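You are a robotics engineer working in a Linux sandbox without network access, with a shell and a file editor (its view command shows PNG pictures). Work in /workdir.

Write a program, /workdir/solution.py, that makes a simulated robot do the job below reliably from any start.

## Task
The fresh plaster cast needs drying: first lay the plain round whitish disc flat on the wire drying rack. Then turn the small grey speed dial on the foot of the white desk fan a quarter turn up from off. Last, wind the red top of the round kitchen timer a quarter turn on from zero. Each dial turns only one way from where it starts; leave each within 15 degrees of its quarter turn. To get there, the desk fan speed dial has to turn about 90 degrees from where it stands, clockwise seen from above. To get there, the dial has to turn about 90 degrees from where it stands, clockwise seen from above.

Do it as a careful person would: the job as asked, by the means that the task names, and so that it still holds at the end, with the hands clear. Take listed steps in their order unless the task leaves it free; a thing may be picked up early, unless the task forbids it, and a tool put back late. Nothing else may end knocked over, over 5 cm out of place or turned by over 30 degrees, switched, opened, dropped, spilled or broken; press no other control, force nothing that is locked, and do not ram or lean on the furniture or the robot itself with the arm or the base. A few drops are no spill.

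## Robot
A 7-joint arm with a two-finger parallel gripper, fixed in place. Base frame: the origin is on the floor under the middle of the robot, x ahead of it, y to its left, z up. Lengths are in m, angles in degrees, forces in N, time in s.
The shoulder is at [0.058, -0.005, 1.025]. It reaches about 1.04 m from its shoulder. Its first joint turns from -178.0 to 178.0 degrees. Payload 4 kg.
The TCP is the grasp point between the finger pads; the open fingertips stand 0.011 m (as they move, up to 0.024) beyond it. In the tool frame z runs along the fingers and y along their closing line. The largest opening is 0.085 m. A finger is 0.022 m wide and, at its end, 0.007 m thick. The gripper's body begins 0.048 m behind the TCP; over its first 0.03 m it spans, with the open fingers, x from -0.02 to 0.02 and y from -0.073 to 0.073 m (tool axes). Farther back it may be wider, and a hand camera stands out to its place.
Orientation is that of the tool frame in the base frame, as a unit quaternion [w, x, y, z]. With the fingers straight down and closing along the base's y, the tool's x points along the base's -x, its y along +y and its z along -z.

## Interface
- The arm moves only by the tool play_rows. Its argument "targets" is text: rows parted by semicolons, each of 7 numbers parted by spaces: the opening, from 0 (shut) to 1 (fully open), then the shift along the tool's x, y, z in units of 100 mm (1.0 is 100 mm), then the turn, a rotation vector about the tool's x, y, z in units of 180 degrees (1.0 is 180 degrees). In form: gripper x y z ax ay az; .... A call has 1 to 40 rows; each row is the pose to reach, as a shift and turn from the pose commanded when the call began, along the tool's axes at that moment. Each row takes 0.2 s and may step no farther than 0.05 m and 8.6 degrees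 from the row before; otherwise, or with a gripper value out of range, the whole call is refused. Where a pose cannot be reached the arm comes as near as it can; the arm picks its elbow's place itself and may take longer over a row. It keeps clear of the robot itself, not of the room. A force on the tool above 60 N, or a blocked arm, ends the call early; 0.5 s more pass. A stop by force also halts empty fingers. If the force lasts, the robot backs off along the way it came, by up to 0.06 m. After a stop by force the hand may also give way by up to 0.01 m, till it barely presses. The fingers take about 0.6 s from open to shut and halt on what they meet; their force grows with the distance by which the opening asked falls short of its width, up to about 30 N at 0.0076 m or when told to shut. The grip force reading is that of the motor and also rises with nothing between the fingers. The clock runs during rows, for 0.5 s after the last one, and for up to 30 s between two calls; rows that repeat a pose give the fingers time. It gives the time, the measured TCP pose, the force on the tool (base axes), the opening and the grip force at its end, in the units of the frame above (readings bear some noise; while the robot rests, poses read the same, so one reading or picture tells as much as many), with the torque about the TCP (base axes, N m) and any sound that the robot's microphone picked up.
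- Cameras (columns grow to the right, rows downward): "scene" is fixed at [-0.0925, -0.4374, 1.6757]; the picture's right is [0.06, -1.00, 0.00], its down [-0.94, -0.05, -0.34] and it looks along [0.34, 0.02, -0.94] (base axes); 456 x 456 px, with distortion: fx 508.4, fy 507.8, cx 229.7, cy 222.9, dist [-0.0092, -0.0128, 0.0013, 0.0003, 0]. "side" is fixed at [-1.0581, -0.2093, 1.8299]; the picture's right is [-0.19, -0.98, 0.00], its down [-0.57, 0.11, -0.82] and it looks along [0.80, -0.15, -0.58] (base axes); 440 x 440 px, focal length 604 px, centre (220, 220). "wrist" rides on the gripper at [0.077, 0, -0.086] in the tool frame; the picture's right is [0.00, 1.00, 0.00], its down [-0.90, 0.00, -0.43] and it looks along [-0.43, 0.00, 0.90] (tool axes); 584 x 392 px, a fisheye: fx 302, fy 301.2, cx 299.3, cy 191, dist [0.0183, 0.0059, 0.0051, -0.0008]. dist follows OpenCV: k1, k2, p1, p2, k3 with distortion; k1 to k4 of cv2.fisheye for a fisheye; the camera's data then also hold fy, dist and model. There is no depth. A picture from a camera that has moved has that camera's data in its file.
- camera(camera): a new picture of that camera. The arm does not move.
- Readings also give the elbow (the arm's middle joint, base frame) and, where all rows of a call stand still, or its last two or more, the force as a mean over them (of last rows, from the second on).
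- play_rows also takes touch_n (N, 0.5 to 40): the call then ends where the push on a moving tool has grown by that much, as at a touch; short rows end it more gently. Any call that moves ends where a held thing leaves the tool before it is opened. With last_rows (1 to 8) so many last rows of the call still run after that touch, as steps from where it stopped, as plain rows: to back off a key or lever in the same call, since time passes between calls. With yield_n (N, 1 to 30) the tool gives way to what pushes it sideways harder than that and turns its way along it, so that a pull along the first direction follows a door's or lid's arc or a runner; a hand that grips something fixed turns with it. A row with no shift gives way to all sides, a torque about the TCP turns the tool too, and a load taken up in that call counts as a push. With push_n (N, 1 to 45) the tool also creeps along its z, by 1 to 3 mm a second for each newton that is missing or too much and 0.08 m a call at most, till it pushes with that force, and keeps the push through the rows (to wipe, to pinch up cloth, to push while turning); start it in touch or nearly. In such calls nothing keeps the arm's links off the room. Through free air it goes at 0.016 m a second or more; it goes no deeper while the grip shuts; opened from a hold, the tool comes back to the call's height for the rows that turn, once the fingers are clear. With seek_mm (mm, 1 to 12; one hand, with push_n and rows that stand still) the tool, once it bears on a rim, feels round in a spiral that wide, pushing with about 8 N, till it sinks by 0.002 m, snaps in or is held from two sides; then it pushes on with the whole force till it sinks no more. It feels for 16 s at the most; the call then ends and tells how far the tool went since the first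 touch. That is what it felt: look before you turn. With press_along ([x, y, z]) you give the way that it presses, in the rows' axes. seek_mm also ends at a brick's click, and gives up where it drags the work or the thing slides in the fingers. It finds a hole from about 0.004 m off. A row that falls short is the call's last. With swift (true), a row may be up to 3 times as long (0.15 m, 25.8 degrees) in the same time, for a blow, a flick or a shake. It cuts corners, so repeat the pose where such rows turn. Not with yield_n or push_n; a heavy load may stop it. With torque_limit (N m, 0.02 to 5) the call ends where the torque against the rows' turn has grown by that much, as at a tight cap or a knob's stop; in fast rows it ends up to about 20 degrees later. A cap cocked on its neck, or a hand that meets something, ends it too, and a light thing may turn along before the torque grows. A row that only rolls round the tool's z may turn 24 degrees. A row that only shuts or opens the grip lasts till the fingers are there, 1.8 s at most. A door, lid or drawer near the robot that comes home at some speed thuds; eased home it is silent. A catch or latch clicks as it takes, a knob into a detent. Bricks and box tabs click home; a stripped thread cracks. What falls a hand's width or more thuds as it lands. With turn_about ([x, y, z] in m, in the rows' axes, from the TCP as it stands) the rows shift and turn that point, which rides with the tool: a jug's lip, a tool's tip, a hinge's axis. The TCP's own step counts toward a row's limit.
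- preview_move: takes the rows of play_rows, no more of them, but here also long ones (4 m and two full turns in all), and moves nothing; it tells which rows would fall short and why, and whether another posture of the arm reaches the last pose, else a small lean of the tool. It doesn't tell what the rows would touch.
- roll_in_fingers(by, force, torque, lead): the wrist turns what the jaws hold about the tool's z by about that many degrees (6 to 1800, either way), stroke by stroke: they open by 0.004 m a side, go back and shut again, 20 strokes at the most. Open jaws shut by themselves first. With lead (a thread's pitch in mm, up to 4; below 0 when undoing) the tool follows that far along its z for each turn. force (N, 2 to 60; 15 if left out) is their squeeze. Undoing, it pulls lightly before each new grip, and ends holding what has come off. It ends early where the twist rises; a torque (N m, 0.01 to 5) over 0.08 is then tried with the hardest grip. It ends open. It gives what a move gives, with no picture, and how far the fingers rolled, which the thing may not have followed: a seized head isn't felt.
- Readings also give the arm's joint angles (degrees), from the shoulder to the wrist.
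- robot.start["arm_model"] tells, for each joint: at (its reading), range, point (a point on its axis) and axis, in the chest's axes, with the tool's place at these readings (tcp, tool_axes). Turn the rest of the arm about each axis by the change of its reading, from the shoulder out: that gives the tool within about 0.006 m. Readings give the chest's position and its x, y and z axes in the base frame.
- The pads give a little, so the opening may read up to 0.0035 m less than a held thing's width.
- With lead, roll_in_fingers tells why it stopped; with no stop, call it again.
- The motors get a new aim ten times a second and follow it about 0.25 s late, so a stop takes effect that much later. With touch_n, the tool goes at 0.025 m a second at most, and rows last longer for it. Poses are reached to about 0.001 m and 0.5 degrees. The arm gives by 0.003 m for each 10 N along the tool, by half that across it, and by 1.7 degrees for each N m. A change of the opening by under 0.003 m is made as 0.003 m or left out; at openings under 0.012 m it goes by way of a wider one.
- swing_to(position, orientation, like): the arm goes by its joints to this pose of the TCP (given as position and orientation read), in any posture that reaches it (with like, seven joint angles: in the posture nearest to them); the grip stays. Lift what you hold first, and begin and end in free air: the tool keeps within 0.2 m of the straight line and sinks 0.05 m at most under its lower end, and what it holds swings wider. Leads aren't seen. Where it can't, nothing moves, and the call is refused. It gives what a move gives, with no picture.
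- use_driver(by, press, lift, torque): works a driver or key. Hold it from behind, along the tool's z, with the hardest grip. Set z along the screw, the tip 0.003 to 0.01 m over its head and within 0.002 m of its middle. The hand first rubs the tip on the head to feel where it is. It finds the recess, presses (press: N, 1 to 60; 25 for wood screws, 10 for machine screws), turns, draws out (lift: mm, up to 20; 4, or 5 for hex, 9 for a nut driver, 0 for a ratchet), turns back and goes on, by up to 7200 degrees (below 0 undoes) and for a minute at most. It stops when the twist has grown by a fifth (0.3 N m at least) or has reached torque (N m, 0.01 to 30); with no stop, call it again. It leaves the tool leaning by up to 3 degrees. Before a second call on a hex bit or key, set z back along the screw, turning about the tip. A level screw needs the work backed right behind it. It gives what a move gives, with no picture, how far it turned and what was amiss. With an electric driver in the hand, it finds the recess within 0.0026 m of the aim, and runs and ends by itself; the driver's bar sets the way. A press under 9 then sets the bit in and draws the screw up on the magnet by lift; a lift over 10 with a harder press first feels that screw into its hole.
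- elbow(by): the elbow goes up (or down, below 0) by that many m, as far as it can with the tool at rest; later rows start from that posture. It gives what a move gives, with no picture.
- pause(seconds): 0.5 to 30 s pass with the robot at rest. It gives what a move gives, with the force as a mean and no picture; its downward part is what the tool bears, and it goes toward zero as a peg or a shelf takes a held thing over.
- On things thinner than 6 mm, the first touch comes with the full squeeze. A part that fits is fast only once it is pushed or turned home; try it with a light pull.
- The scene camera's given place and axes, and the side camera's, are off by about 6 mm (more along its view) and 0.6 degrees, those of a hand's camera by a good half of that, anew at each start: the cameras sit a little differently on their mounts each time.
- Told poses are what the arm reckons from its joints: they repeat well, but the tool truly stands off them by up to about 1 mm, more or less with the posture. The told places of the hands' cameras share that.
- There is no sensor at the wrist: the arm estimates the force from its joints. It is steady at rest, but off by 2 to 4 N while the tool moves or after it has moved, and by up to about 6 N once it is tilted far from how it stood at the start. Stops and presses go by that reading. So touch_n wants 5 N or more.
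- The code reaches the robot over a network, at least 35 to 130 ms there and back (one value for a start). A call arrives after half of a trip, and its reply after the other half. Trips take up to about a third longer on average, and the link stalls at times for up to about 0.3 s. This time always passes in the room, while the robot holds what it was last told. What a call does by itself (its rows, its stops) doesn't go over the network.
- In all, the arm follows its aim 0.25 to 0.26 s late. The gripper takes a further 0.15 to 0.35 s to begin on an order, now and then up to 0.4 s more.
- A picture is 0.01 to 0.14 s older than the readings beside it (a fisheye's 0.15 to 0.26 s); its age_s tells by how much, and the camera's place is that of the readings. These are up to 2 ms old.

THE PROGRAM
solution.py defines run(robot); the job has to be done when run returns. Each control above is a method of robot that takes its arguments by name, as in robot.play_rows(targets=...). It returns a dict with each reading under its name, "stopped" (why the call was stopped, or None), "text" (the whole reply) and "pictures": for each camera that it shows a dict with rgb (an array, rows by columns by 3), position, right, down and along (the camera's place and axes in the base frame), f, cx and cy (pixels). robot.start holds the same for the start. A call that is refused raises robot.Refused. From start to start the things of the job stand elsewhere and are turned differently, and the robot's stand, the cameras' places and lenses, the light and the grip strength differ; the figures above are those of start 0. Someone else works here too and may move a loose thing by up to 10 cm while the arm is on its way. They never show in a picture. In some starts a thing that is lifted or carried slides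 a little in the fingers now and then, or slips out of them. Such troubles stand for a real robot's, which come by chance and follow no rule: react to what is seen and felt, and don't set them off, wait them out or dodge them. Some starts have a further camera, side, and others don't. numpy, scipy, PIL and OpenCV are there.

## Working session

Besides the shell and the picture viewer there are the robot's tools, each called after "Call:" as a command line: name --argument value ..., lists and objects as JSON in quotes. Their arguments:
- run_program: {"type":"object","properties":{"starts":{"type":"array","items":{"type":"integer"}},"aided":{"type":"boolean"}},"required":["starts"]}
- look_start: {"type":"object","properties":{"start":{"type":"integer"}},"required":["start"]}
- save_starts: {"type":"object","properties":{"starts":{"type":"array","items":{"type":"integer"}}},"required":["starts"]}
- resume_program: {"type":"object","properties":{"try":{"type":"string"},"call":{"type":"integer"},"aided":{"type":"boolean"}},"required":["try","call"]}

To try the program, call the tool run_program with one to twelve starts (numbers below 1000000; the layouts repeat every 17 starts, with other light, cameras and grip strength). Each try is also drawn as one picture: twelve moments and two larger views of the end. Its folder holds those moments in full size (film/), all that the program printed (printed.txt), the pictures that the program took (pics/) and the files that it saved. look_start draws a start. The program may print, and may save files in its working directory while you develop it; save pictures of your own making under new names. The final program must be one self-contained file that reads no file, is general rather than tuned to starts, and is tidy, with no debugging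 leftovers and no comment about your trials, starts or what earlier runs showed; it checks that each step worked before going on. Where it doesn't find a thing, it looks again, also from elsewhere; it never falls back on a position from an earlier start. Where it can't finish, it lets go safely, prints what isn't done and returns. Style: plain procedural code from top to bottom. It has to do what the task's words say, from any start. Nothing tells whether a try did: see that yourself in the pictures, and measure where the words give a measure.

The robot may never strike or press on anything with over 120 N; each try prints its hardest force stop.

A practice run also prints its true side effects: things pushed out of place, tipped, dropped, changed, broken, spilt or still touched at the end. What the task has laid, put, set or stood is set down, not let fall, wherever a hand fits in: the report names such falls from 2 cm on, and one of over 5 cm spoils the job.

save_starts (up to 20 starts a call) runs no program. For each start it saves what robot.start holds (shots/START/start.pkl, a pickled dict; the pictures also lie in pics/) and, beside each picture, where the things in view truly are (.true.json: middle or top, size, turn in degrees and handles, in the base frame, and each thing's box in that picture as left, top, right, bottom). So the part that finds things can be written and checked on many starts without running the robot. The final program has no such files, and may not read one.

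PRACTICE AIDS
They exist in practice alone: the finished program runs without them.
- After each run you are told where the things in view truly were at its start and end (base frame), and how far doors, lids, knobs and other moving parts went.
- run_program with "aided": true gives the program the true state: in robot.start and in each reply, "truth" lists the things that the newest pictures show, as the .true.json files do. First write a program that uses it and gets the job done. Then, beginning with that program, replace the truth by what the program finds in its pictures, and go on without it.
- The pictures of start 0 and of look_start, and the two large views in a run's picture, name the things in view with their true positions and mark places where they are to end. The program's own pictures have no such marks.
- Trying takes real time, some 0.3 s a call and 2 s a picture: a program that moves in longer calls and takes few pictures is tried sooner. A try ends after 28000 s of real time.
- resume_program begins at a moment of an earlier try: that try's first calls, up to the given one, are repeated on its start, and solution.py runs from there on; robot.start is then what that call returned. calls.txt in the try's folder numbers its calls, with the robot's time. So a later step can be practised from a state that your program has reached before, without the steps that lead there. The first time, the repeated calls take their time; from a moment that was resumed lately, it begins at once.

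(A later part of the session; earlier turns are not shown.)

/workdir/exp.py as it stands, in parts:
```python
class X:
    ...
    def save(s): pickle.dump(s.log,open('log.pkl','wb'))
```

```bash
cd /workdir && for s in 1003 1004 1005 1006 1007 1008 1009 1010 1011; do echo "== $s"; cat runs/019_start$s/printed.txt; done; ls runs/019_start1009 runs/019_start1009/pics runs/019_start1009/film; cat runs/019_start1009/calls.txt | cut -c1-200 | head -140
```

```text
== 1003
== 1004
== 1005
== 1006
== 1007
== 1008
== 1009
== 1010
== 1011
runs/019_start1009:
calls.txt
film
film.png
pics
printed.txt
solution.py

runs/019_start1009/film:
00_0s.png
01_14s.png
02_37s.png
03_49s.png
04_68s.png
05_84s.png
06_102s.png
07_122s.png
08_144s.png
09_164s.png
10_199s.png
11_224s.png

runs/019_start1009/pics:
000_scene.json
000_scene.png
000_side.json
000_side.png
000_wrist.json
000_wrist.png
002_scene.json
002_scene.png
005_wrist.json
005_wrist.png
009_wrist.json
009_wrist.png
013_wrist.json
013_wrist.png
016_wrist.json
016_wrist.png
020_wrist.json
020_wrist.png
024_wrist.json
024_wrist.png
030_wrist.json
030_wrist.png
034_wrist.json
034_wrist.png
041_wrist.json
041_wrist.png
044_wrist.json
044_wrist.png
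059_wrist.json
059_wrist.png
062_wrist.json
062_wrist.png
067_wrist.json
067_wrist.png
074_wrist.json
074_wrist.png
104_wrist.json
104_wrist.png
108_wrist.json
108_wrist.png
113_wrist.json
113_wrist.png
121_wrist.json
121_wrist.png
127_wrist.json
127_wrist.png
131_wrist.json
131_wrist.png
134_wrist.json
134_wrist.png
152_wrist.json
152_wrist.png
157_wrist.json
157_wrist.png
1 1.2 s play_rows
2 1.3 s camera
3 4.5 s swing_to
4 5.6 s pause
5 5.7 s camera
6 8.0 s play_rows
7 9.1 s pause
8 9.2 s camera
9 14.5 s play_rows
10 15.6 s pause
11 15.7 s camera
12 18.4 s play_rows
13 19.5 s pause
14 19.6 s camera
15 23.2 s play_rows
16 24.4 s pause
17 24.5 s camera
18 30.8 s play_rows
19 31.9 s pause
20 32.0 s camera
21 33.2 s play_rows
22 35.6 s play_rows
23 36.7 s play_rows
24 37.8 s pause
25 37.9 s camera
26 40.6 s play_rows
27 41.8 s pause
28 41.9 s camera
29 49.2 s play_rows
30 51.0 s play_rows
31 54.0 s play_rows
32 55.1 s pause
33 55.3 s camera
34 58.2 s play_rows
35 59.4 s pause
36 59.5 s camera
37 61.9 s play_rows
38 63.7 s play_rows
39 65.1 s play_rows
40 68.3 s play_rows
41 70.6 s play_rows
42 73.5 s play_rows
43 74.5 s play_rows
44 76.5 s play_rows
45 77.8 s play_rows
46 79.0 s pause
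47 79.1 s camera
48 82.8 s play_rows
49 83.9 s pause
50 84.0 s camera
51 89.7 s play_rows
52 90.9 s pause
53 91.0 s camera
54 96.4 s play_rows
55 99.2 s play_rows
56 101.0 s play_rows
57 102.2 s pause
58 102.3 s camera
59 103.8 s play_rows
60 106.4 s play_rows
61 107.6 s play_rows
62 109.7 s play_rows
63 113.2 s play_rows
64 115.1 s play_rows
65 117.2 s play_rows
66 118.5 s play_rows
67 120.7 s play_rows
68 122.1 s play_rows
69 124.1 s play_rows
70 125.3 s play_rows
71 127.4 s play_rows
72 128.8 s play_rows
73 130.8 s play_rows
74 132.1 s play_rows
75 134.1 s play_rows
76 135.1 s play_rows
77 136.6 s play_rows
78 139.6 s play_rows
79 141.2 s play_rows
80 143.1 s play_rows
81 144.2 s pause
82 144.3 s camera
83 146.5 s play_rows
84 148.8 s play_rows
85 150.0 s pause
86 150.1 s camera
87 153.6 s play_rows
88 154.6 s play_rows
89 155.9 s pause
90 156.0 s camera
91 158.7 s play_rows
92 163.7 s play_rows
93 167.0 s play_rows
94 168.7 s play_rows
95 170.0 s elbow
96 171.1 s pause
97 171.2 s camera
98 175.1 s play_rows
99 177.9 s play_rows
100 179.9 s play_rows
101 181.1 s pause
102 181.2 s camera
103 189.2 s play_rows
104 190.3 s pause
105 190.4 s camera
106 192.6 s play_rows
107 193.7 s pause
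108 193.8 s camera
109 196.0 s play_rows
110 197.7 s play_rows
111 198.6 s play_rows
112 199.4 s play_rows
113 200.2 s play_rows
114 201.0 s play_rows
115 201.9 s play_rows
116 202.7 s play_rows
117 207.5 s play_rows
118 208.3 s play_rows
119 210.0 s play_rows
120 210.8 s play_rows
121 212.1 s play_rows
122 218.1 s play_rows
123 219.2 s pause
124 219.3 s camera
125 221.6 s play_rows
126 222.8 s play_rows
127 223.9 s pause
128 224.0 s camera
```

View /workdir/runs/019_start1009/film.png

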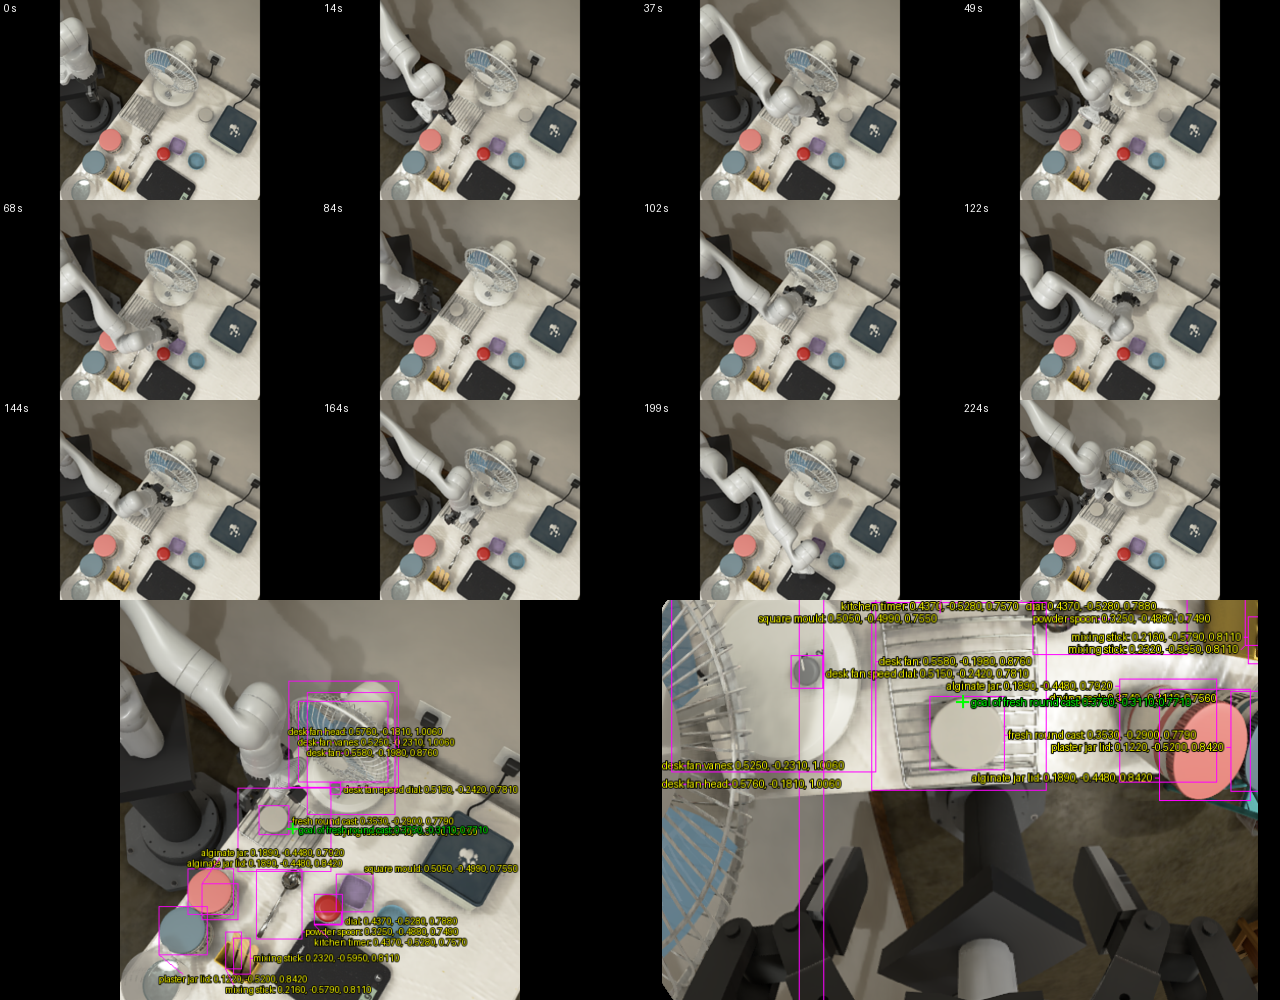

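```bash
cd /workdir && python -c "
from PIL import Image
ims=[Image.open('runs/019_start1009/film/'+n) for n in ['03_49s.png','04_68s.png','05_84s.png']]
print(ims[0].size)
W=sum(i.size[0] for i in ims); o=Image.new('RGB',(W,ims[0].size[1])); x=0
for i in ims: o.paste(i,(x,0)); x+=i.size[0]
o.save('/tmp/m.png')"; ls parts; wc -l parts/*; cat mk.sh
```

```text
(640, 400)
1_head.py
2a_views.py
2b_round.py
2c_things.py
3_plan.py
4_move.py
5_job.py
   92 parts/1_head.py
  132 parts/2a_views.py
   95 parts/2b_round.py
  132 parts/2c_things.py
  178 parts/3_plan.py
  144 parts/4_move.py
  398 parts/5_job.py
 1171 total
cd /workdir; cat parts/*.py > solution.py; [ "$1" = dev ] && cat shim.py >> solution.py; python -m py_compile solution.py && wc -l solution.py; python -m pyflakes solution.py 2>/dev/null | head
```

View /tmp/m.png

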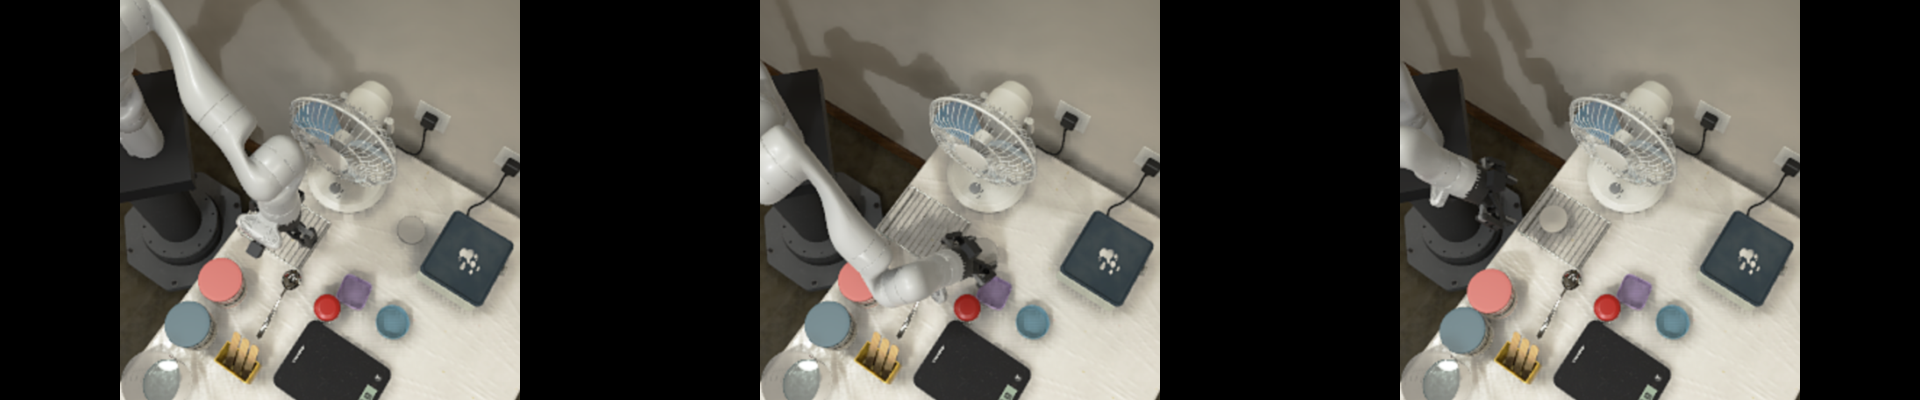

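```bash
cd /workdir && sed -n 1,420p solution.py
```

```text
"""Lay the plaster cast on the drying rack, turn the fan's dial, wind the timer.

Lengths are in m and angles in degrees. A pose is [x, y, z, heading, lean]:
heading is the way the hand camera faces, lean tips the fingers toward it, and
the fingers always close along a level line.
"""
import cv2
import numpy as np
from scipy import ndimage
from scipy.optimize import least_squares
from scipy.spatial.transform import Rotation

# Sizes of the things.
BENCH_Z = 0.74
CAST_R, CAST_H = 0.035, 0.016
RACK_HALF, RACK_H, RACK_PITCH = np.array([0.069, 0.09]), 0.031, 0.015
KNOB_R, KNOB_H, KNOB_TOP = 0.014, 0.044, 0.0486
FOOT_R, FOOT_H, FOOT_BEHIND = 0.105, 0.027, 0.062
HUB_H, CAGE_R = 0.266, 0.131
TIMER_R, TIMER_H, TIMER_GRIP = 0.031, 0.062, 0.046
CARRY_H = RACK_H + CAST_H / 2 + 0.015
TIMER_RATE = 360.0 / 3600.0

# Round things. "outlines": (radius, height) pairs, over the cast's middle or else over the bench; "image": where the
# thing stands out; "inside": where it may be; "step": the rise at a clear edge; "falling": how much a fall counts.
CAST = {"outlines": [[(0.035, -0.008), (0.035, 0.0065)], [(0.0342, 0.0072)]],
        "image": "light", "inside": "smooth", "step": 0.04, "falling": 0.8, "clear": 0.31}
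KNOB = {"outlines": [[(0.009, 0.0375), (0.0136, 0.04), (0.0138, 0.045), (0.0126, 0.047)]],
        "image": "ungrey", "inside": "plain", "step": 0.1, "falling": 0.0, "clear": 0.22}
FOOT = {"outlines": [[(0.1, 0.0), (0.1043, 0.0104), (0.097, 0.019), (0.0903, 0.0256)]],
        "image": "light", "inside": "plain", "step": 0.04, "falling": 1.0, "clear": 0.28}
TIMER = {"outlines": [[(0.0301, 0.049), (0.0289, 0.0546), (0.0276, 0.0571), (0.015, 0.06)]],
         "image": "unred", "inside": "red", "step": 0.25, "falling": 0.0, "clear": 0.25}
RACK_CLEAR = 0.33
FLAT_SPREAD = np.array([0.004, 0.004, 0.0, 0.0, 0.0])

MAX_OPENING = 0.085
CAMERA_PLACE = np.array([0.077, 0.0, -0.086])
CAMERA_AXES = np.array([[0, 1, 0], [-0.9026, 0, -0.4305], [-0.4305, 0, 0.9026]]).T
MAP_STEP = 0.004
MAP_OFFSETS = np.arange(-0.44, 0.44, MAP_STEP)
UP = np.array([0.0, 0.0, 1.0])


class GiveUp(Exception):
    """A step can't be finished."""


# ---------------------------------------------------------------- geometry

def wrap(angle):
    return (angle + 180.0) % 360.0 - 180.0


def level(angle):
    """Level unit vectors at these angles."""
    a = np.radians(angle)
    return np.stack([np.cos(a), np.sin(a), 0 * a], -1)


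def bearing(vector):
    return np.degrees(np.arctan2(vector[..., 1], vector[..., 0]))


def turned(angle):
    """The frame that is turned about the vertical by this angle."""
    return np.stack([level(angle), level(angle + 90.0), UP], -1)


def hand_axes(heading, lean):
    ahead, a = level(heading), np.radians(lean)[..., None]
    return np.stack([-np.cos(a) * ahead - np.sin(a) * UP, level(heading + 90.0),
                     np.sin(a) * ahead - np.cos(a) * UP], -1)


def tip_reach(opening):
    """How far the fingertips stand beyond the TCP at this opening."""
    return np.sqrt(0.0572 ** 2 - (opening / 2 - 0.0059) ** 2) - 0.0329


def grid(*ranges):
    return np.stack(np.meshgrid(*ranges, indexing="ij"), -1).reshape(-1, len(ranges))


def shifted(pose, by):
    pose = np.array(pose, float)
    pose[..., :3] += by
    return pose


def backed_off(pose, distance):
    return shifted(pose, -distance * hand_axes(pose[..., 3], pose[..., 4])[..., 2])


# ---------------------------------------------------------------- pictures

def project(view, points):
    x, y, z = np.moveaxis((points - view["position"]) @ view["axes"], -1, 0)
    k = view["dist"]
    if view["fisheye"]:
        r = np.hypot(x, y) + 1e-12
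        t = np.arctan2(r, z)
        scale = t * (1 + t * t * (k[0] + t * t * (k[1] + t * t * (k[2] + t * t * k[3])))) / r
        x, y = x * scale, y * scale
    else:
        x, y = x / np.maximum(z, 1e-3), y / np.maximum(z, 1e-3)
        r = np.minimum(x * x + y * y, 1.0)
        scale = 1 + r * (k[0] + r * (k[1] + r * k[4]))
        x, y = (x * scale + 2 * k[2] * x * y + k[3] * (r + 2 * x * x),
                y * scale + 2 * k[3] * x * y + k[2] * (r + 2 * y * y))
    return np.stack([x, y], -1) * view["focal"] + view["centre"]


def sample(image, pixels):
    """The image's values at these pixels, and zero beyond its borders."""
    flat = np.float32(pixels).reshape(-1, 2)
    rows = np.pad(flat, ((0, -len(flat) % 1024), (0, 0))).reshape(-1, 1024, 2)
    values = cv2.remap(image, rows, None, cv2.INTER_LINEAR).reshape(-1, *image.shape[2:])
    return values[:len(flat)].reshape(pixels.shape[:-1] + image.shape[2:])


def blur(image, width):
    return cv2.GaussianBlur(image, (0, 0), width)


def make_view(picture):
    """A picture with its lens, and with its colours as logarithms against the white of the bench."""
    rgb = np.float32(picture["rgb"])
    grey = rgb.mean(2)
    low, high = np.percentile(grey, [75, 92])
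    colour = np.log(blur(rgb, 0.7) + 12) - np.log(np.median(rgb[(grey >= low) & (grey <= high)], 0) + 12)
    red, green, blue = np.moveaxis(colour, -1, 0)
    light, warm, rosy = colour.mean(2), red - blue, (red + blue) / 2 - green
    coloured, dark = (warm < -0.19) | (warm > 0.3) | (rosy > 0.1), light < -0.75
    plain, bright_red = ~coloured & (light > -1.0), ndimage.binary_fill_holes(red - green > 0.5)
    disc = cv2.getStructuringElement(cv2.MORPH_ELLIPSE, (11, 11))
    lines = blur(cv2.morphologyEx(light, cv2.MORPH_CLOSE, disc) - cv2.morphologyEx(light, cv2.MORPH_OPEN, disc), 6.0)
    lines = np.maximum(lines - np.percentile(lines, 20), 0)
    seen = np.zeros(grey.shape, np.float32)
    seen[4:-4, 4:-4] = 1
    return {"position": np.array(picture["position"], float),
            "axes": np.array([picture["right"], picture["down"], picture["along"]], float).T,
            "focal": np.array([picture["f"], picture.get("fy", picture["f"])]),
            "centre": np.array([picture["cx"], picture["cy"]]),
            "dist": picture.get("dist", [0.0] * 5), "fisheye": picture.get("model") == "fisheye",
            "light": light, "ungrey": light + 3 * blur(warm, 0.7), "unred": np.maximum(green, blue) - red,
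            "seen": seen, "plain": np.float32(plain), "smooth": np.float32(plain * np.exp(-(lines / 0.04) ** 2)),
            "red": np.float32(bright_red),
            "blue": np.float32((warm < -0.14) & ~dark), "dark": np.float32(dark & ~bright_red),
            "coloured": np.float32(ndimage.binary_fill_holes(coloured) & ~ndimage.binary_dilation(bright_red, None, 4))}


def image_normals(view, points, tangents, outward):
    """Pixels of points on an edge, and the edge's normals there on its outward side."""
    pixels = project(view, points)
    normals = (project(view, points + 1e-4 * tangents) - pixels)[..., ::-1] * [1, -1]
    side = np.sign(((project(view, points + 1e-4 * outward) - pixels) * normals).sum(-1))
    return pixels, normals * (side / (np.linalg.norm(normals, axis=-1) + 1e-12))[..., None]


def nearest_edges(image, pixels, normals, reach, falling=0.0):
    """The strongest rise of the image near each pixel along its normal, and its size. Falls count in part."""
    steps = np.arange(-reach - 1, reach + 1.01, 0.25)
    profile = sample(image, pixels[:, None] + steps[:, None] * normals[:, None])
    rise, steps = profile[:, 8:] - profile[:, :-8], steps[4:-4]
    rise = np.maximum(rise, -falling * rise)
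    best = (rise * np.exp(-0.5 * (steps / reach) ** 2)).argmax(1)
    size = rise[np.arange(len(rise)), best]
    weights = np.clip(rise - 0.5 * size[:, None], 0, None) * (np.abs(steps - steps[best, None]) <= 1.5)
    return pixels + normals * (weights @ steps / (weights.sum(1) + 1e-9))[:, None], size


def finger_edges():
    """Points on the edges of the open fingers, their tangents and their brighter sides, in the tool frame."""
    edges = [((-10.78, 42.8, 7), (-10.78, 42.8, -23), (0, -1, 0), 16),
             ((7, 42.8, 12.05), (-7, 42.8, 12.05), (0, -1, 0), 10),
             ((11.17, 44.27, 8), (11.17, 44.27, -22), (0, 1, 0), 14),
             ((11.17, 49.45, -2), (11.17, 49.45, -22), (0, -1, 0), 10),
             ((11.17, 43.5, 8.72), (11.17, 48, 8.72), (0, 0, 1), 6),
             ((11.17, 45.3, -25.56), (11.17, 48.5, -25.56), (0, 0, 1), 4)]
    half = np.array([(point / 1000, np.subtract(b, a) / 30, bright)
                     for a, b, bright, count in edges for point in np.linspace(a, b, count)])
    return np.concatenate([half, half * [1, -1, 1]]).transpose(1, 0, 2)


def hand_camera_mount(pictures):
    """Where the hand camera truly sits on the tool, from how it sees the open fingers."""
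    view = make_view(dict(pictures[0], rgb=np.max([picture["rgb"] for picture in pictures], 0)))
    points, tangents, bright = finger_edges()

    def mounted(change):
        return dict(view, position=CAMERA_PLACE + CAMERA_AXES @ change[:3] / 1000,
                    axes=CAMERA_AXES @ Rotation.from_rotvec(np.radians(change[3:])).as_matrix())

    def misses(change):
        across = ((project(mounted(change), points) - edges) * normals).sum(1)
        return np.r_[across * np.clip(size / 0.08, 0, 1) / 0.3, change / [2, 2, 4.5, 0.3, 0.3, 0.3]]

    _, normals = image_normals(mounted(np.zeros(6)), points, tangents, bright)
    shifts = grid(np.arange(-7, 7.1), np.arange(-7, 7.1), np.arange(-15, 15.1, 1.5))
    pixels = project(mounted(np.zeros(6)), points - (shifts @ CAMERA_AXES.T)[:, None] / 1000)
    soft = blur(view["light"], 1.0)
    rise = sample(soft, pixels + 1.5 * normals) - sample(soft, pixels - 1.5 * normals)
    change = np.r_[shifts[np.clip(rise, -0.3, 0.4).mean(1).argmax()], 0, 0, 0]
    for reach in (4, 2.5, 2):
        pixels, normals = image_normals(mounted(change), points, tangents, bright)
        edges, size = nearest_edges(np.exp(view["light"]), pixels, normals, reach)
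        change = least_squares(misses, change, loss="soft_l1").x
    return mounted(change)["position"], mounted(change)["axes"]


def hand_view(picture, reply, mount):
    """A view of the hand camera, placed by the tool's reading, with the fingers marked as unseen."""
    view = dict(make_view(picture), position=mount[0], axes=mount[1])
    side, tip = reply["gripper_width"] / 2, tip_reach(reply["gripper_width"])
    for s in (-1, 1):
        finger = grid([-0.012, 0.012], [s * (side - 0.001), s * (side + 0.008)], [tip - 0.04, tip + 0.001])
        knuckle = grid([-0.014, 0.014], [s * (side - 0.004), s * (side + 0.027)], [tip - 0.05, tip - 0.037])
        palm = grid([-0.02, 0.02], [0.0, s * 0.07], [-0.09, -0.058])
        for block in (finger, np.vstack([knuckle, palm[np.abs(palm[:, 1]) > 0]]), palm):
            cv2.fillConvexPoly(view["seen"], cv2.convexHull(np.int32(project(view, block).round())), 0)
    position, axes = tool_pose(reply)
    return dict(view, position=position + axes @ mount[0], axes=axes @ mount[1],
                seen=cv2.erode(view["seen"], np.ones((5, 5))))


# ---------------------------------------------------------------- round things

def axis_of(state):
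    """A round thing's state is its place, then the level part of its axis."""
    lean = state[..., 3:]
    return np.concatenate([lean, np.sqrt(np.maximum(1 - (lean ** 2).sum(-1, keepdims=True), 0.01))], -1)


def upright(places, z):
    places = np.asarray(places)[..., :2]
    return np.concatenate([places, np.broadcast_to([z, 0.0, 0.0], places.shape[:-1] + (3,))], -1)


def silhouette(view, thing, states, count):
    """Pixels along a round thing's edges, and the outward normals there, for rows of states."""
    place, axis, around = states[..., None, :3], axis_of(states)[..., None, :], level(np.arange(count) * 360 / count)
    radial = around - (around * axis).sum(-1, keepdims=True) / (1 + axis[..., 2:]) * (axis + UP)
    out, over = (((view["position"] - place) * way).sum(-1, keepdims=True) for way in (radial, axis))
    rings = []
    for radii, heights in map(np.transpose, thing["outlines"]):
        corner = np.arctan2(radii - out, over - heights).argmax(-1)[..., None]
        rings.append(project(view, place + radii[corner] * radial + heights[corner] * axis))
    normals = np.concatenate([np.roll(ring, 1, -2) - np.roll(ring, -1, -2) for ring in rings], -2)[..., ::-1] * [1, -1]
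    return np.concatenate(rings, -2), normals / (np.linalg.norm(normals, axis=-1, keepdims=True) + 1e-9)


def edge_scores(views, thing, states, slack):
    """For rows of states, how much of the thing's silhouette lies within about this distance of an edge."""
    total, count = np.zeros(len(states)), np.zeros(len(states))
    for view in views:
        width = max(0.8, slack * view["focal"][0] / np.linalg.norm(states[:, :3].mean(0) - view["position"]))
        down, right = np.gradient(2.5 * width * blur(view[thing["image"]], width))
        slopes = np.dstack([right, down, view["seen"]]).astype(np.float32)
        for k in range(0, len(states), 4000):
            pixels, normals = silhouette(view, thing, states[k:k + 4000], 24)
            dx, dy, seen = np.moveaxis(sample(slopes, pixels), -1, 0)
            across, along = dx * normals[..., 0] + dy * normals[..., 1], dy * normals[..., 0] - dx * normals[..., 1]
            rise = np.maximum(np.maximum(across, -thing["falling"] * across) - 1.5 * np.abs(along), 0)
            inside = sample(view[thing["inside"]], (pixels + pixels.mean(1, keepdims=True)) / 2)
            total[k:k + 4000] += (seen * inside * rise / (rise + thing["step"])).mean(1)
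            count[k:k + 4000] += seen.mean(1)
    return total / np.maximum(count + 0.1, 0.45 * len(views))


def settle(views, thing, state, spread):
    """The state, changed by about its spread at most, whose silhouette lies on the nearest edges."""
    def gaps(state):
        return np.concatenate([((silhouette(view, thing, state, 60)[0] - edges) * normals).sum(1)
                               for view, edges, normals, _ in found])

    def misses(change):
        return np.r_[0.4 * weights * np.arcsinh(gaps(prior + spread * change) / 0.6), change]

    prior, change = state, np.zeros(5)
    for reach in (2.5, 1.5, 1.5):
        found = []
        for view in views:
            pixels, normals = silhouette(view, thing, state, 60)
            edges, size = nearest_edges(view[thing["image"]], pixels, normals, reach, thing["falling"])
            inside = sample(view[thing["inside"]], (pixels + pixels.mean(0)) / 2)
            seen = sample(view["seen"], pixels) > 0.99
            found.append((view, edges, normals, seen * inside * np.clip(size / thing["step"], 0, 1)))
        weights = np.concatenate([entry[3] for entry in found])
        change = least_squares(misses, change, max_nfev=10).x
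        state = prior + spread * change
    return state


def best_apart(states, scores, count):
    """The best states, no two of them in the same small cell."""
    states = states[np.argsort(-scores)[:200 * count]]
    _, first = np.unique((states / [0.012, 0.012, 1, 0.4, 0.4]).round(), axis=0, return_index=True)
    return states[np.sort(first)[:count]]


def find_round(views, thing, states, spread):
    """Of the states, which lie about spread apart, the best one after refining, and its score."""
    noise = np.random.default_rng(0).standard_normal((150 if spread[3] > 0 else 40, 5))
    for slack, count, scale in ((0.0025, 24, 0.6), (0.0015, 8, 0.3)):
        states = best_apart(states, edge_scores(views, thing, states, slack), count)
        states = (states[:, None] + scale * spread * noise).reshape(-1, 5)
    state = settle(views, thing, states[edge_scores(views, thing, states, 0.001).argmax()], spread)
    return state, edge_scores(views, thing, state[None], 0.001)[0]


def places_near(centre, reach, step):
    offsets = grid(*2 * [np.arange(-reach, reach + 1e-6, step)])
    return centre[:2] + offsets[np.linalg.norm(offsets, axis=1) <= reach]


def find_upright(views, thing, centre, reach, z):
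    states = upright(places_near(centre, reach, 0.004), z)
    return find_round(views, thing, states, FLAT_SPREAD)


# ---------------------------------------------------------------- the things of the job

def aim_of(view):
    """The place on the bench in the middle of a view."""
    axis = view["axes"][:, 2]
    return view["position"] + axis * (BENCH_Z - view["position"][2]) / axis[2]


def spot_fan(view):
    """The fan in one view: a grey dial, on a round foot, under blue vanes. Its place, its turn and a score."""
    knobs = upright(places_near(aim_of(view), 0.6, 0.004), BENCH_Z)
    knobs = knobs[sample(view["plain"] * view["seen"], project(view, knobs[:, :3] + KNOB_H * UP)) > 0.5]
    if len(knobs) < 100:
        return None, None, 0.0
    knobs = best_apart(knobs, edge_scores([view], KNOB, knobs, 0.002), 80)
    index, yaws = grid(np.arange(len(knobs)), np.arange(-180.0, 180.0, 3.0)).T
    places, back = knobs[index.astype(int), :3], level(yaws)
    scores = np.repeat(edge_scores([view], KNOB, knobs, 0.002), 120)
    scores += edge_scores([view], FOOT, upright(places + FOOT_BEHIND * back, BENCH_Z), 0.002)
    ring = level(np.arange(0.0, 360.0, 10.0))
    ring = ring[:, :1] * level(yaws + 90.0)[:, None] + ring[:, 1:2] * UP
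    hubs = (places + 0.015 * back + HUB_H * UP)[:, None]
    vanes, beyond = (sample(view["blue"], project(view, hubs + radius * ring)).mean(1) for radius in (0.08, 0.135))
    scores += np.clip(vanes - beyond, 0, 0.25)
    scores *= np.abs(wrap(yaws - bearing(places - view["position"]))) < 110
    best = scores.argmax()
    return places[best], yaws[best], scores[best]


def top_down(view, image, centre, z, offsets):
    """The image laid onto a level square at this height, with x down its rows."""
    points = np.dstack(np.meshgrid(centre[0] + offsets, centre[1] + offsets, [z], indexing="ij"))
    return sample(image, project(view, points))


def wire_map(bends, direction):
    """From above, where the views show a thin line in this direction at the height of the rack's top."""
    total = cover = 0.0
    x, y, _ = level(direction + 90.0)
    for seen, xx, xy, yy in bends:
        bend = x * x * xx + 2 * x * y * xy + y * y * yy
        line = np.maximum(np.maximum(bend, -0.4 * bend) - 2 * np.abs(xx + yy - bend), 0)
        total, cover = total + seen * line / (line + 0.02), cover + seen
    return np.float32(total / np.maximum(cover, 0.5 * len(bends)))


def find_rack(views, centre, reach):
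    """The rack as a framed row of thin wires: its foot, its turn and a score."""
    step, (along, across) = 0.0015, RACK_HALF
    offsets, bends = np.arange(-reach - 0.12, reach + 0.12, step), []
    for view in views:
        seen = top_down(view, view["seen"], centre, BENCH_Z + RACK_H - 0.002, offsets)
        light = blur(top_down(view, view["light"], centre, BENCH_Z + RACK_H - 0.002, offsets), 1.2)
        bends.append([seen] + [cv2.Sobel(light, -1, *order, scale=0.25) for order in ((0, 2), (1, 1), (2, 0))])
    wires = grid(np.linspace(-along, along, 90), np.arange(-across, across + 0.001, RACK_PITCH))
    beyond = grid(np.linspace(-along, along, 90), [-across - RACK_PITCH, across + RACK_PITCH])
    ends = grid([-along, along], np.linspace(-across, across, 180))
    best = (None, 0.0, 0.0)
    for yaw in np.arange(0.0, 180.0, 1.5):
        kernels = np.zeros((2, 181, 181), np.float32)
        for kernel, points, weight in ((kernels[0], wires, 1), (kernels[0], beyond, -1), (kernels[1], ends, 1)):
            np.add.at(kernel, tuple(np.int32(90.5 + points @ turned(yaw)[:2, :2].T / step).T), weight)
        scores = sum(cv2.filter2D(wire_map(bends, yaw + turn), -1, kernel, borderType=cv2.BORDER_CONSTANT)
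                     for kernel, turn in zip(kernels, (0.0, 90.0))) / (len(wires) + len(ends))
        if scores.max() > best[2]:
            place = centre[:2] + offsets[np.array(np.unravel_index(scores.argmax(), scores.shape))]
            best = (np.r_[place, BENCH_Z], yaw, scores.max())
    return best


def find_cast(views, centre, reach):
    """The cast lying flat on the bench or the rack, or propped on something: its state and a score."""
    found = [find_upright(views, CAST, centre, reach, BENCH_Z + under + CAST_H / 2) for under in (0.0, RACK_H)]
    flat = max(found, key=lambda entry: entry[1])
    tilt, way = np.vstack([[0.0, 0.0], grid(np.radians([12, 24, 36, 48]), np.arange(0.0, 360.0, 30.0))]).T
    height = np.where(tilt > 0, CAST_R * np.sin(tilt) + CAST_H / 2 * np.cos(tilt), 0.028)
    propped = np.c_[np.zeros((len(tilt), 2)), BENCH_Z + height, np.sin(tilt)[:, None] * level(way)[:, :2]]
    near = places_near(flat[0], 0.02, 0.005) if flat[1] > CAST["clear"] else places_near(centre, 0.11, 0.005)
    states = (upright(near, 0.0)[:, None] + propped).reshape(-1, 5)
    state, score = find_round(views, CAST, states, np.array([0.004, 0.004, 0.004, 0.12, 0.12]))
    return (state, score) if score > flat[1] + 0.05 else flat


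def map_clutter(job, views):
    """Enter the coloured and the dark things in the map of heights, each as tall as the views agree it is."""
    level_only, heights = np.pad(np.ones((1, 3, 3)), ((1, 1), (0, 0), (0, 0))), np.arange(0.0, 0.125, MAP_STEP)
    images = [np.dstack([view["seen"], view["coloured"], view["dark"]]) for view in views]
    layers = np.array([[top_down(view, image, job["map_middle"], BENCH_Z + height, MAP_OFFSETS) > 0.5
                        for view, image in zip(views, images)] for height in heights])
    seen = layers[..., 0].sum(1)
    tops = np.where((seen >= 2).all(0), 0.0, job["tops"])
    for kind in (1, 2):
        votes = (layers[..., 0] & layers[..., kind]).sum(1) * (seen >= 2)
        solid = (votes == seen) & (votes > 0)
        labels, _ = ndimage.label(votes, level_only)
        sizes = np.bincount(labels.ravel(), solid.ravel())
        agreement = (sizes / (np.bincount(labels.ravel()) + 20))[labels] * solid
        wins = np.bincount(labels.ravel(), ((agreement == agreement.max(0)) & (agreement > 0.45)).ravel())
        for number in np.flatnonzero(wins > 0.5 * sizes):
```

```bash
cd /workdir && sed -n 420,800p solution.py
```

```text
        for number in np.flatnonzero(wins > 0.5 * sizes):
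            cells = np.argwhere(solid & (labels == number))
            shape = cv2.fillConvexPoly(np.zeros(tops.shape), cv2.convexHull(np.int32(cells[:, :0:-1])), 1.0)
            tops = np.maximum(tops, shape * max(heights[cells[0, 0]] + 0.01, 0.03))
    job["tops"] = tops
    job["clutter"] = ndimage.distance_transform_edt(np.arange(0.0, 0.2, MAP_STEP) >= tops[..., None], MAP_STEP)


def pointer_bearing(view, knob):
    """The way that the white pointer on the fan's dial points, and how clearly it shows."""
    angles = np.arange(-180.0, 180.0)
    line = knob + KNOB_TOP * UP + np.linspace(0.005, 0.011, 7)[:, None, None] * level(angles)
    left, middle, right = (sample(view["light"], project(view, line + side * level(angles + 90.0)))
                           for side in (-0.0025, 0.0, 0.0025))
    ridge = ndimage.gaussian_filter1d((middle - np.maximum(left, right)).mean(0), 3, mode="wrap")
    return angles[ridge.argmax()], ridge.max()


def timer_wall(view, timer, angles):
    """How red the timer's body is at these bearings, just under its top; zero where it can't be seen."""
    points = timer + TIMER_R * level(angles) + np.arange(0.025, 0.032, 0.001)[:, None, None] * UP
    sight = view["position"] - points
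    facing = (sight * level(angles)).sum(-1) > 0.15 * np.linalg.norm(sight, axis=-1)
    return sample((1 - view["unred"]) * view["seen"], project(view, points)) * facing


def mark_bearing(view, timer):
    """The way that the red mark on the timer's body points, or None if this view doesn't show it."""
    angles = np.arange(-180.0, 180.0)
    left, middle, right = (timer_wall(view, timer, angles + side) for side in (-9.0, 0.0, 9.0))
    ridge = ((middle - np.maximum(left, right)) * (np.minimum(left, right) > 0.7)).mean(0)
    return angles[ridge.argmax()] if ridge.max() > 0.15 else None


# ---------------------------------------------------------------- arm model and clearances

def arm_model(start):
    model, chest = start["arm_model"], np.array(start["chest axes"], float).T
    origin, axes = np.array(start["chest position"]), np.array(model["axis"]) @ chest.T
    return {"at": np.radians(model["at"]), "range": np.radians(model["range"]),
            "points": np.array(model["point"]) @ chest.T + origin,
            "axes": axes / np.linalg.norm(axes, axis=1, keepdims=True),
            "tcp": chest @ model["tcp"] + origin,
            "tool": Rotation.from_matrix(chest @ np.array(model["tool_axes"]).T).as_matrix()}


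def forward(arm, joints):
    """TCP, tool axes, joint points and joint axes for rows of joint angles."""
    turn, shift = np.tile(np.eye(3), (len(joints), 1, 1)), np.zeros((len(joints), 3))
    points, axes = [], []
    for point, axis, change in zip(arm["points"], arm["axes"], (joints - arm["at"]).T):
        points.append(turn @ point + shift)
        axes.append(turn @ axis)
        turn = turn @ Rotation.from_rotvec(change[:, None] * axis).as_matrix()
        shift = points[-1] - turn @ point
    return turn @ arm["tcp"] + shift, turn @ arm["tool"], np.stack(points, 1), np.stack(axes, 1)


def reach_for(arm, joints, poses, rounds):
    """Least joint motion toward the poses, which is how the arm follows rows."""
    goal = hand_axes(poses[:, 3], poses[:, 4])
    for _ in range(rounds):
        tcp, tool, points, axes = forward(arm, joints)
        error = np.c_[poses[:, :3] - tcp, 0.5 * np.cross(tool, goal, axis=1).sum(2)]
        moves = np.concatenate([np.cross(axes, tcp[:, None] - points), axes], 2)
        square = moves.transpose(0, 2, 1) @ moves + 2e-4 * np.eye(6)
        joints = joints + np.clip((moves @ np.linalg.solve(square, error[..., None]))[..., 0], -0.4, 0.4)
    return joints


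def hand_balls(opening):
    """Balls (x, y, z, radius) in the tool frame that cover the pads, and those for the rest of the hand."""
    side, tip = opening / 2, tip_reach(opening)
    pads = [(x, s * (side + y), tip - z, r) for s in (-1, 1) for x in (-0.006, 0.006)
            for y, z, r in ((0.004, 0.006, 0.006), (0.008, 0.018, 0.008), (0.008, 0.032, 0.008))]
    balls = []
    for s in (-1, 1):
        balls += [(0, s * (side + 0.02), tip - 0.054, 0.019), (0, s * (0.046 + 0.28 * side), -0.08, 0.021),
                  (0, s * 0.02, -0.07, 0.024), (0.074, s * 0.03, -0.154, 0.02)]
        balls += [(-0.053, s * 0.017, z, 0.003) for z in (-0.088, -0.122)]
        balls += [(x, s * 0.013, z, 0.003) for x, z in ((0.089, -0.082), (0.1, -0.105), (0.066, -0.093))]
    balls += [(0.083, 0, -0.099, 0.018), (-0.042, 0, -0.105, 0.014)]
    balls += [(0, 0, z, 0.042) for z in np.arange(-0.125, -0.28, -0.03)]
    return np.array(pads), np.array(balls)


def link_balls(points):
    shoulder, elbow, wrist = points[:, 1], points[:, 3], points[:, 5]
    centres = [shoulder + (elbow - shoulder) * t for t in (0.4, 0.6, 0.8, 1.0)]
    centres += [elbow + (wrist - elbow) * t for t in (0.2, 0.4, 0.6, 0.8, 1.0)]
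    return np.stack(centres, 1), np.array([0.06, 0.06, 0.06, 0.075, 0.06, 0.052, 0.052, 0.058, 0.064])


def outside(*excess):
    """Signed distance from a block, given how far a point exceeds each of its bounds."""
    excess = np.stack(excess)
    return np.linalg.norm(np.maximum(excess, 0), axis=0) + np.minimum(excess.max(0), 0)


def from_round_thing(points, foot, radius, height):
    d = points - foot
    return outside(np.hypot(d[..., 0], d[..., 1]) - radius, d[..., 2] - height)


def from_fan_head(job, points):
    """Distance from the fan's cage and motor, and from whatever the fan backs onto."""
    back, side, up = np.moveaxis((points - job["fan"]) @ turned(job["fan_yaw"]), -1, 0)
    cage = outside(np.abs(back - 0.024) - 0.01, np.hypot(side, up - HUB_H) - CAGE_R + 0.042) - 0.042
    motor = outside(np.abs(back - 0.13) - 0.06, np.abs(side) - 0.07, up - HUB_H - 0.05)
    return np.minimum(np.minimum(cage, motor), 0.22 - back)


def from_low_things(job, points, skip):
    """Distance from the bench and from the things that have been found on it."""
    foot = job["fan"] + FOOT_BEHIND * level(job["fan_yaw"])
    gaps = [np.full(points.shape[:-1], 1.0) if "bench" in skip else points[..., 2] - BENCH_Z]
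    if "fan" not in skip:
        gaps += [from_round_thing(points, foot, FOOT_R, FOOT_H - 0.012),
                 from_round_thing(points, foot, FOOT_R - 0.015, FOOT_H),
                 from_round_thing(points, job["fan"], KNOB_R, KNOB_TOP)]
    if "cast" not in skip and job["cast"] is not None:
        rise = CAST_H / 2 + CAST_R * np.linalg.norm(job["cast"][3:])
        gaps.append(from_round_thing(points, job["cast"][:3], CAST_R, rise))
    if "timer" not in skip and job["timer"] is not None:
        gaps.append(from_round_thing(points, job["timer"][:3], TIMER_R, TIMER_H))
    if "rack" not in skip and job["rack"] is not None:
        back, side, up = np.moveaxis((points - job["rack"]) @ turned(job["rack_yaw"]), -1, 0)
        gaps.append(outside(np.abs(back) - RACK_HALF[0] - 0.003, np.abs(side) - RACK_HALF[1] - 0.003, up - RACK_H))
    return np.min(gaps, 0)


def from_clutter(job, points):
    if job["clutter"] is None:
        return np.full(points.shape[:-1], 1.0)
    cells = (points - job["map_middle"] - [MAP_OFFSETS[0], MAP_OFFSETS[0], 0.0]) / MAP_STEP
    return ndimage.map_coordinates(job["clutter"], np.moveaxis(cells, -1, 0), order=1, cval=1.0) - MAP_STEP / 2


def crowding(job, joints, poses, pads, body, touch):
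    """A cost that grows as the arm nears things or its joint limits, and the least gap to a known thing."""
    tcp, _, points, axes = forward(job["arm"], joints)
    links, link_radii = link_balls(points)
    balls = np.vstack([pads, body])
    hand = poses[:, None, :3] + balls[:, :3] @ hand_axes(poses[:, 3], poses[:, 4]).transpose(0, 2, 1)
    low = np.c_[from_low_things(job, hand[:, :len(pads)], touch), from_low_things(job, hand[:, len(pads):], ())]
    arm_gap = (from_fan_head(job, links) - link_radii).min(1)
    head_gap = (from_fan_head(job, hand) - balls[:, 3]).min(1)
    low_gap = (low - balls[:, 3]).min(1)
    clutter_gap = (from_clutter(job, hand) - balls[:, 3]).min(1)
    limits = job["arm"]["range"]
    slack = np.degrees(np.minimum(joints - limits[:, 0], limits[:, 1] - joints))
    slack[:, [3, 5]] = np.minimum(slack[:, [3, 5]], np.degrees(joints[:, [3, 5]]) - 15.0)
    slack = slack.min(1) - 5000.0 * np.maximum(np.linalg.norm(tcp - poses[:, :3], axis=1) - 0.003, 0)
    cost = (6 * np.maximum(1 - arm_gap / 0.05, 0) ** 2 + 5 * np.maximum(1 - head_gap / 0.035, 0) ** 2
            + 4 * np.maximum(1 - low_gap / 0.016, 0) ** 2 + 4 * np.maximum(1 - clutter_gap / 0.02, 0) ** 2
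            + 3 * np.maximum(1 - slack / 15.0, 0) ** 2 + 2 * axes[:, 3, 2] ** 2)
    return cost, np.min([arm_gap, head_gap, low_gap, clutter_gap, slack / 1000.0], 0)


def best_route(job, legs, extra, opening=None, touch=(), load=None):
    """Of many routes from the present pose, given leg by leg, the least crowded one that is free.

    The pads, and the load between them, may come up to the things named in touch.
    """
    routes = np.stack(np.broadcast_arrays(job["pose"][None], *legs), 1)
    pads, body = hand_balls(job["reply"]["gripper_width"] if opening is None else opening)
    if load is not None:
        pads = np.vstack([pads, load])
    steps = np.diff(routes, axis=1)
    total = extra + np.linalg.norm(steps[..., :3], axis=2).sum(1) + np.abs(steps[..., 3:]).sum((1, 2)) / 200
    joints = np.tile(np.radians(job["reply"]["joint angles"]), (len(routes), 1))
    floor = min(crowding(job, joints[:1], routes[:1, 0], pads, body, touch)[1][0] - 0.001, 0.002)
    for leg in range(steps.shape[1]):
        count = int(np.ceil(np.abs(steps[:, leg] / [0.025, 0.025, 0.025, 15, 10]).max()))
        worst = np.zeros(len(routes))
        for k in range(1, count + 1):
            poses = routes[:, leg] + steps[:, leg] * k / count
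            joints = reach_for(job["arm"], joints, poses, 2)
            cost, gap = crowding(job, joints, poses, pads, body, touch)
            free = gap > floor
            if not free.any():
                return None
            routes, steps, joints = routes[free], steps[free], joints[free]
            total, worst = total[free], np.maximum(worst, cost)[free]
        total = total + worst
    return routes[total.argmin(), 1:]


def route_to(job, legs, extra, **options):
    """The best route that ends with one of these series of legs.

    It leads straight there, or over the top, or by way of a turn of the upright hand in the open before the fan.
    """
    here, first = np.broadcast_arrays(job["pose"], legs[0])
    raised, above, before, after = here.copy(), first.copy(), here.copy(), first.copy()
    raised[:, 2] = above[:, 2] = max(job["pose"][2], BENCH_Z + 0.2)
    before[:, :3] = after[:, :3] = fan_point(job, -0.2, 0.0, 0.23)
    before[:, 4] = after[:, 4] = 0.0
    ways = [np.vstack([here, raised, before]), np.vstack([first, above, after])]
    return best_route(job, ways + [np.tile(leg, (3, 1)) for leg in legs], np.tile(extra, 3), **options)


def fan_point(job, back, side, up):
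    """A point given from the bench under the fan's dial, along the fan's own axes."""
    return job["fan"] + turned(job["fan_yaw"]) @ [back, side, up]


def headings_round(job, step):
    """Headings up to nearly a whole turn either way from the hand's present one."""
    return job["pose"][3] + np.arange(-330.0, 331.0, step)


# ---------------------------------------------------------------- moving

def tool_pose(reply):
    w, x, y, z = reply["orientation"]
    return np.array(reply["position"], float), Rotation.from_quat([x, y, z, w]).as_matrix()


def take_reading(job, reply, aim=None):
    """Keep the reply, and the pose that the arm now holds: the aim if it got there, else the reading."""
    job["reply"] = reply
    position, axes = tool_pose(reply)
    arrived = aim is not None and not reply["stopped"] and np.linalg.norm(position - aim[:3]) < 0.02
    if arrived:
        job["pose"], job["axes"] = aim, hand_axes(aim[3], aim[4])
    else:
        near = job["pose"][3] if aim is None else aim[3]
        heading = near + wrap(bearing(axes[:, 1]) - 90.0 - near)
        lean = np.degrees(np.arctan2(axes[:, 2] @ level(heading), -axes[2, 2]))
        job["pose"], job["axes"] = np.r_[position, heading, lean], axes
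    return arrived


def play(job, poses, **options):
    """One call through these poses; True if the last was reached."""
    shifts = (poses[:, :3] - job["pose"][:3]) @ job["axes"] * 10
    turns = Rotation.from_matrix(job["axes"].T @ hand_axes(poses[:, 3], poses[:, 4])).as_rotvec() / np.pi
    rows = np.c_[np.full(len(poses), job["opening"] / MAX_OPENING), shifts, turns]
    targets = ";".join(" ".join(f"{value:.5f}" for value in row) for row in rows)
    return take_reading(job, job["robot"].play_rows(targets=targets, **options), poses[-1])


def move(job, goal, step=0.035, **options):
    """Go straight to the pose; True if it was reached."""
    change = goal - job["pose"]
    count = int(np.ceil(max(np.linalg.norm(change[:3]) / step, np.hypot(*change[3:]) / 7.0)))
    poses = job["pose"] + change * np.arange(1, count + 1)[:, None] / max(count, 1)
    return all(play(job, poses[k:k + 22], **options) for k in range(0, count, 22))


def follow(job, route, **options):
    return all(move(job, pose, **options) for pose in route)


def set_opening(job, opening):
    job["opening"] = opening
    play(job, job["pose"][None])
    return job["reply"]["gripper_width"]


def holds(job, width):
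    return abs(job["reply"]["gripper_width"] - width) < 0.005


def holds_something(job):
    return job["opening"] == 0.0 and job["reply"]["gripper_width"] > 0.012


def press_down(job, force):
    """Lower the hand in small steps, giving way to the sides, till it bears with this force on what is under it."""
    free = np.array(job["reply"]["ft_force"])
    for _ in range(8):
        x, y, z = job["reply"]["ft_force"] - free
        if z > force or not move(job, shifted(job["pose"], [0.00015 * x, 0.00015 * y, -0.002])):
            return


def raise_elbow(job):
    """Turns of the hand let the elbow drift aside. Bring it back up, if the wrist is higher than the fan."""
    _, _, points, axes = forward(job["arm"], np.radians([job["reply"]["joint angles"]]))
    if abs(axes[0, 3, 2]) > 0.2 and points[0, 5, 2] > BENCH_Z + HUB_H + CAGE_R + 0.045:
        take_reading(job, job["robot"].elbow(by=0.3), job["pose"])


def draw_in(job):
    """Bring the hand up and in toward the robot's own column."""
    base = job["arm"]["points"][0]
    position = base + 0.28 * level(bearing(job["pose"][:3] - base))
    position[2] = job["arm"]["points"][1, 2] + 0.145
    move(job, np.r_[position, job["pose"][3:]])


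def swing_round(job, direction, heading):
    """From the drawn-in place, swing to that direction, elbow up, with the camera facing the heading."""
    heading = direction + 180.0 + np.clip(wrap(heading - direction - 180.0), -160.0, 160.0)
    position = job["arm"]["points"][0] + 0.3 * level(direction)
    position[2] = job["arm"]["points"][1, 2] + 0.125
    pose = np.r_[position, heading, 0.0]
    seed = np.radians([[wrap(direction), 0, 0, 90, 0, 90, wrap(heading - direction - 180.0)]])
    like = np.degrees(reach_for(job["arm"], seed, pose[None], 10)[0])
    x, y, z, w = Rotation.from_matrix(hand_axes(heading, 0.0)).as_quat()
    reply = job["robot"].swing_to(position=position.tolist(), orientation=[w, x, y, z], like=like.tolist())
    take_reading(job, reply, pose)


# ---------------------------------------------------------------- looking

def look(job):
    """A view of the hand camera at rest. The first few with open fingers also tell how the camera is mounted."""
    job["reply"] = job["robot"].pause(seconds=0.5)
    picture = job["robot"].camera(camera="wrist")["pictures"]["wrist"]
    if len(job["finger_pictures"]) < 5 and job["reply"]["gripper_width"] > MAX_OPENING - 0.001:
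        job["finger_pictures"].append(picture)
        job["mount"] = hand_camera_mount(job["finger_pictures"])
    return hand_view(picture, job["reply"], job["mount"])


def look_at(job, target, distances, slants, side=None, unlike=(), drops=(0.0,)):
    """Look at a place with a free line of sight, from about this side, and not from where these views were taken.

    By the drops, the place may lie lower in the picture, which lets the camera get beyond it.
    """
    headings, slants, distances, drops = grid(headings_round(job, 15.0), slants, distances, drops).T
    eyes = target - distances[:, None] * hand_axes(headings, slants)[..., 2]
    leans = slants - 14.0 - drops
    poses = np.c_[eyes - hand_axes(headings, leans) @ CAMERA_PLACE, headings, leans]
    sight = target + (eyes - target)[:, None] * np.linspace(0.2, 1.0, 12)[:, None]
    extra = 8 * np.maximum(1 - np.minimum(from_fan_head(job, sight), from_clutter(job, sight)).min(1) / 0.04, 0)
    extra += drops / 40
    if side is not None:
        extra += (wrap(headings + 180.0 - side) / 15) ** 2
    for view in unlike:
        extra += 8 * np.maximum(1 - np.linalg.norm(eyes - view["position"], axis=1) / (0.7 * distances), 0)
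    route = route_to(job, [poses], extra)
    if route is not None:
        follow(job, route)
        raise_elbow(job)
    return look(job)


def survey(job, target):
    """Three views of a place from different sides, which also bring the map of heights up to date."""
    views = []
    for _ in range(3):
        views.append(look_at(job, np.r_[target[:2], BENCH_Z + 0.03], [0.27, 0.35], [16.0, 30.0, 44.0], unlike=views))
    map_clutter(job, views)
    return views


def places_to_search(job, likely):
    """Where to look for a thing: where it likely is, then all about the fan's front."""
    around = ((-0.08, -0.2), (-0.25, -0.15), (-0.2, 0.1), (-0.25, -0.35))
    return ([] if likely is None else [likely]) + [fan_point(job, back, side, 0.0) for back, side in around]


# ---------------------------------------------------------------- getting one's bearings

def fit_fan(job, views, reach):
    """Place the fan by its dial and its foot; False if they aren't within reach of where they were thought to be."""
    knob, knob_score = find_upright(views, KNOB, job["fan"], reach, BENCH_Z)
    foot, foot_score = find_upright(views, FOOT, knob[:3] + FOOT_BEHIND * level(job["fan_yaw"]), 0.03, BENCH_Z)
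    behind = foot[:3] - knob[:3]
    if knob_score < KNOB["clear"] or foot_score < FOOT["clear"] or abs(np.linalg.norm(behind) - FOOT_BEHIND) > 0.012:
        return False
    job["fan"], job["fan_yaw"] = knob[:3], bearing(behind)
    return True


def find_fan(job):
    """Find the fan from afar, then go and see it from the front. Returns the views taken last."""
    base = job["arm"]["points"][0]
    middle = bearing(aim_of(make_view(job["robot"].start["pictures"]["scene"])) - base)
    for turn in (None, 0.0, -35.0, 35.0, -70.0):
        draw_in(job)
        views = []
        if turn is not None:
            swing_round(job, middle + turn, middle + turn + 70.0)
            views.append(look(job))
        scene = make_view(job["robot"].camera(camera="scene")["pictures"]["scene"])
        place, yaw, score = max(map(spot_fan, views + [scene]), key=lambda found: found[2])
```

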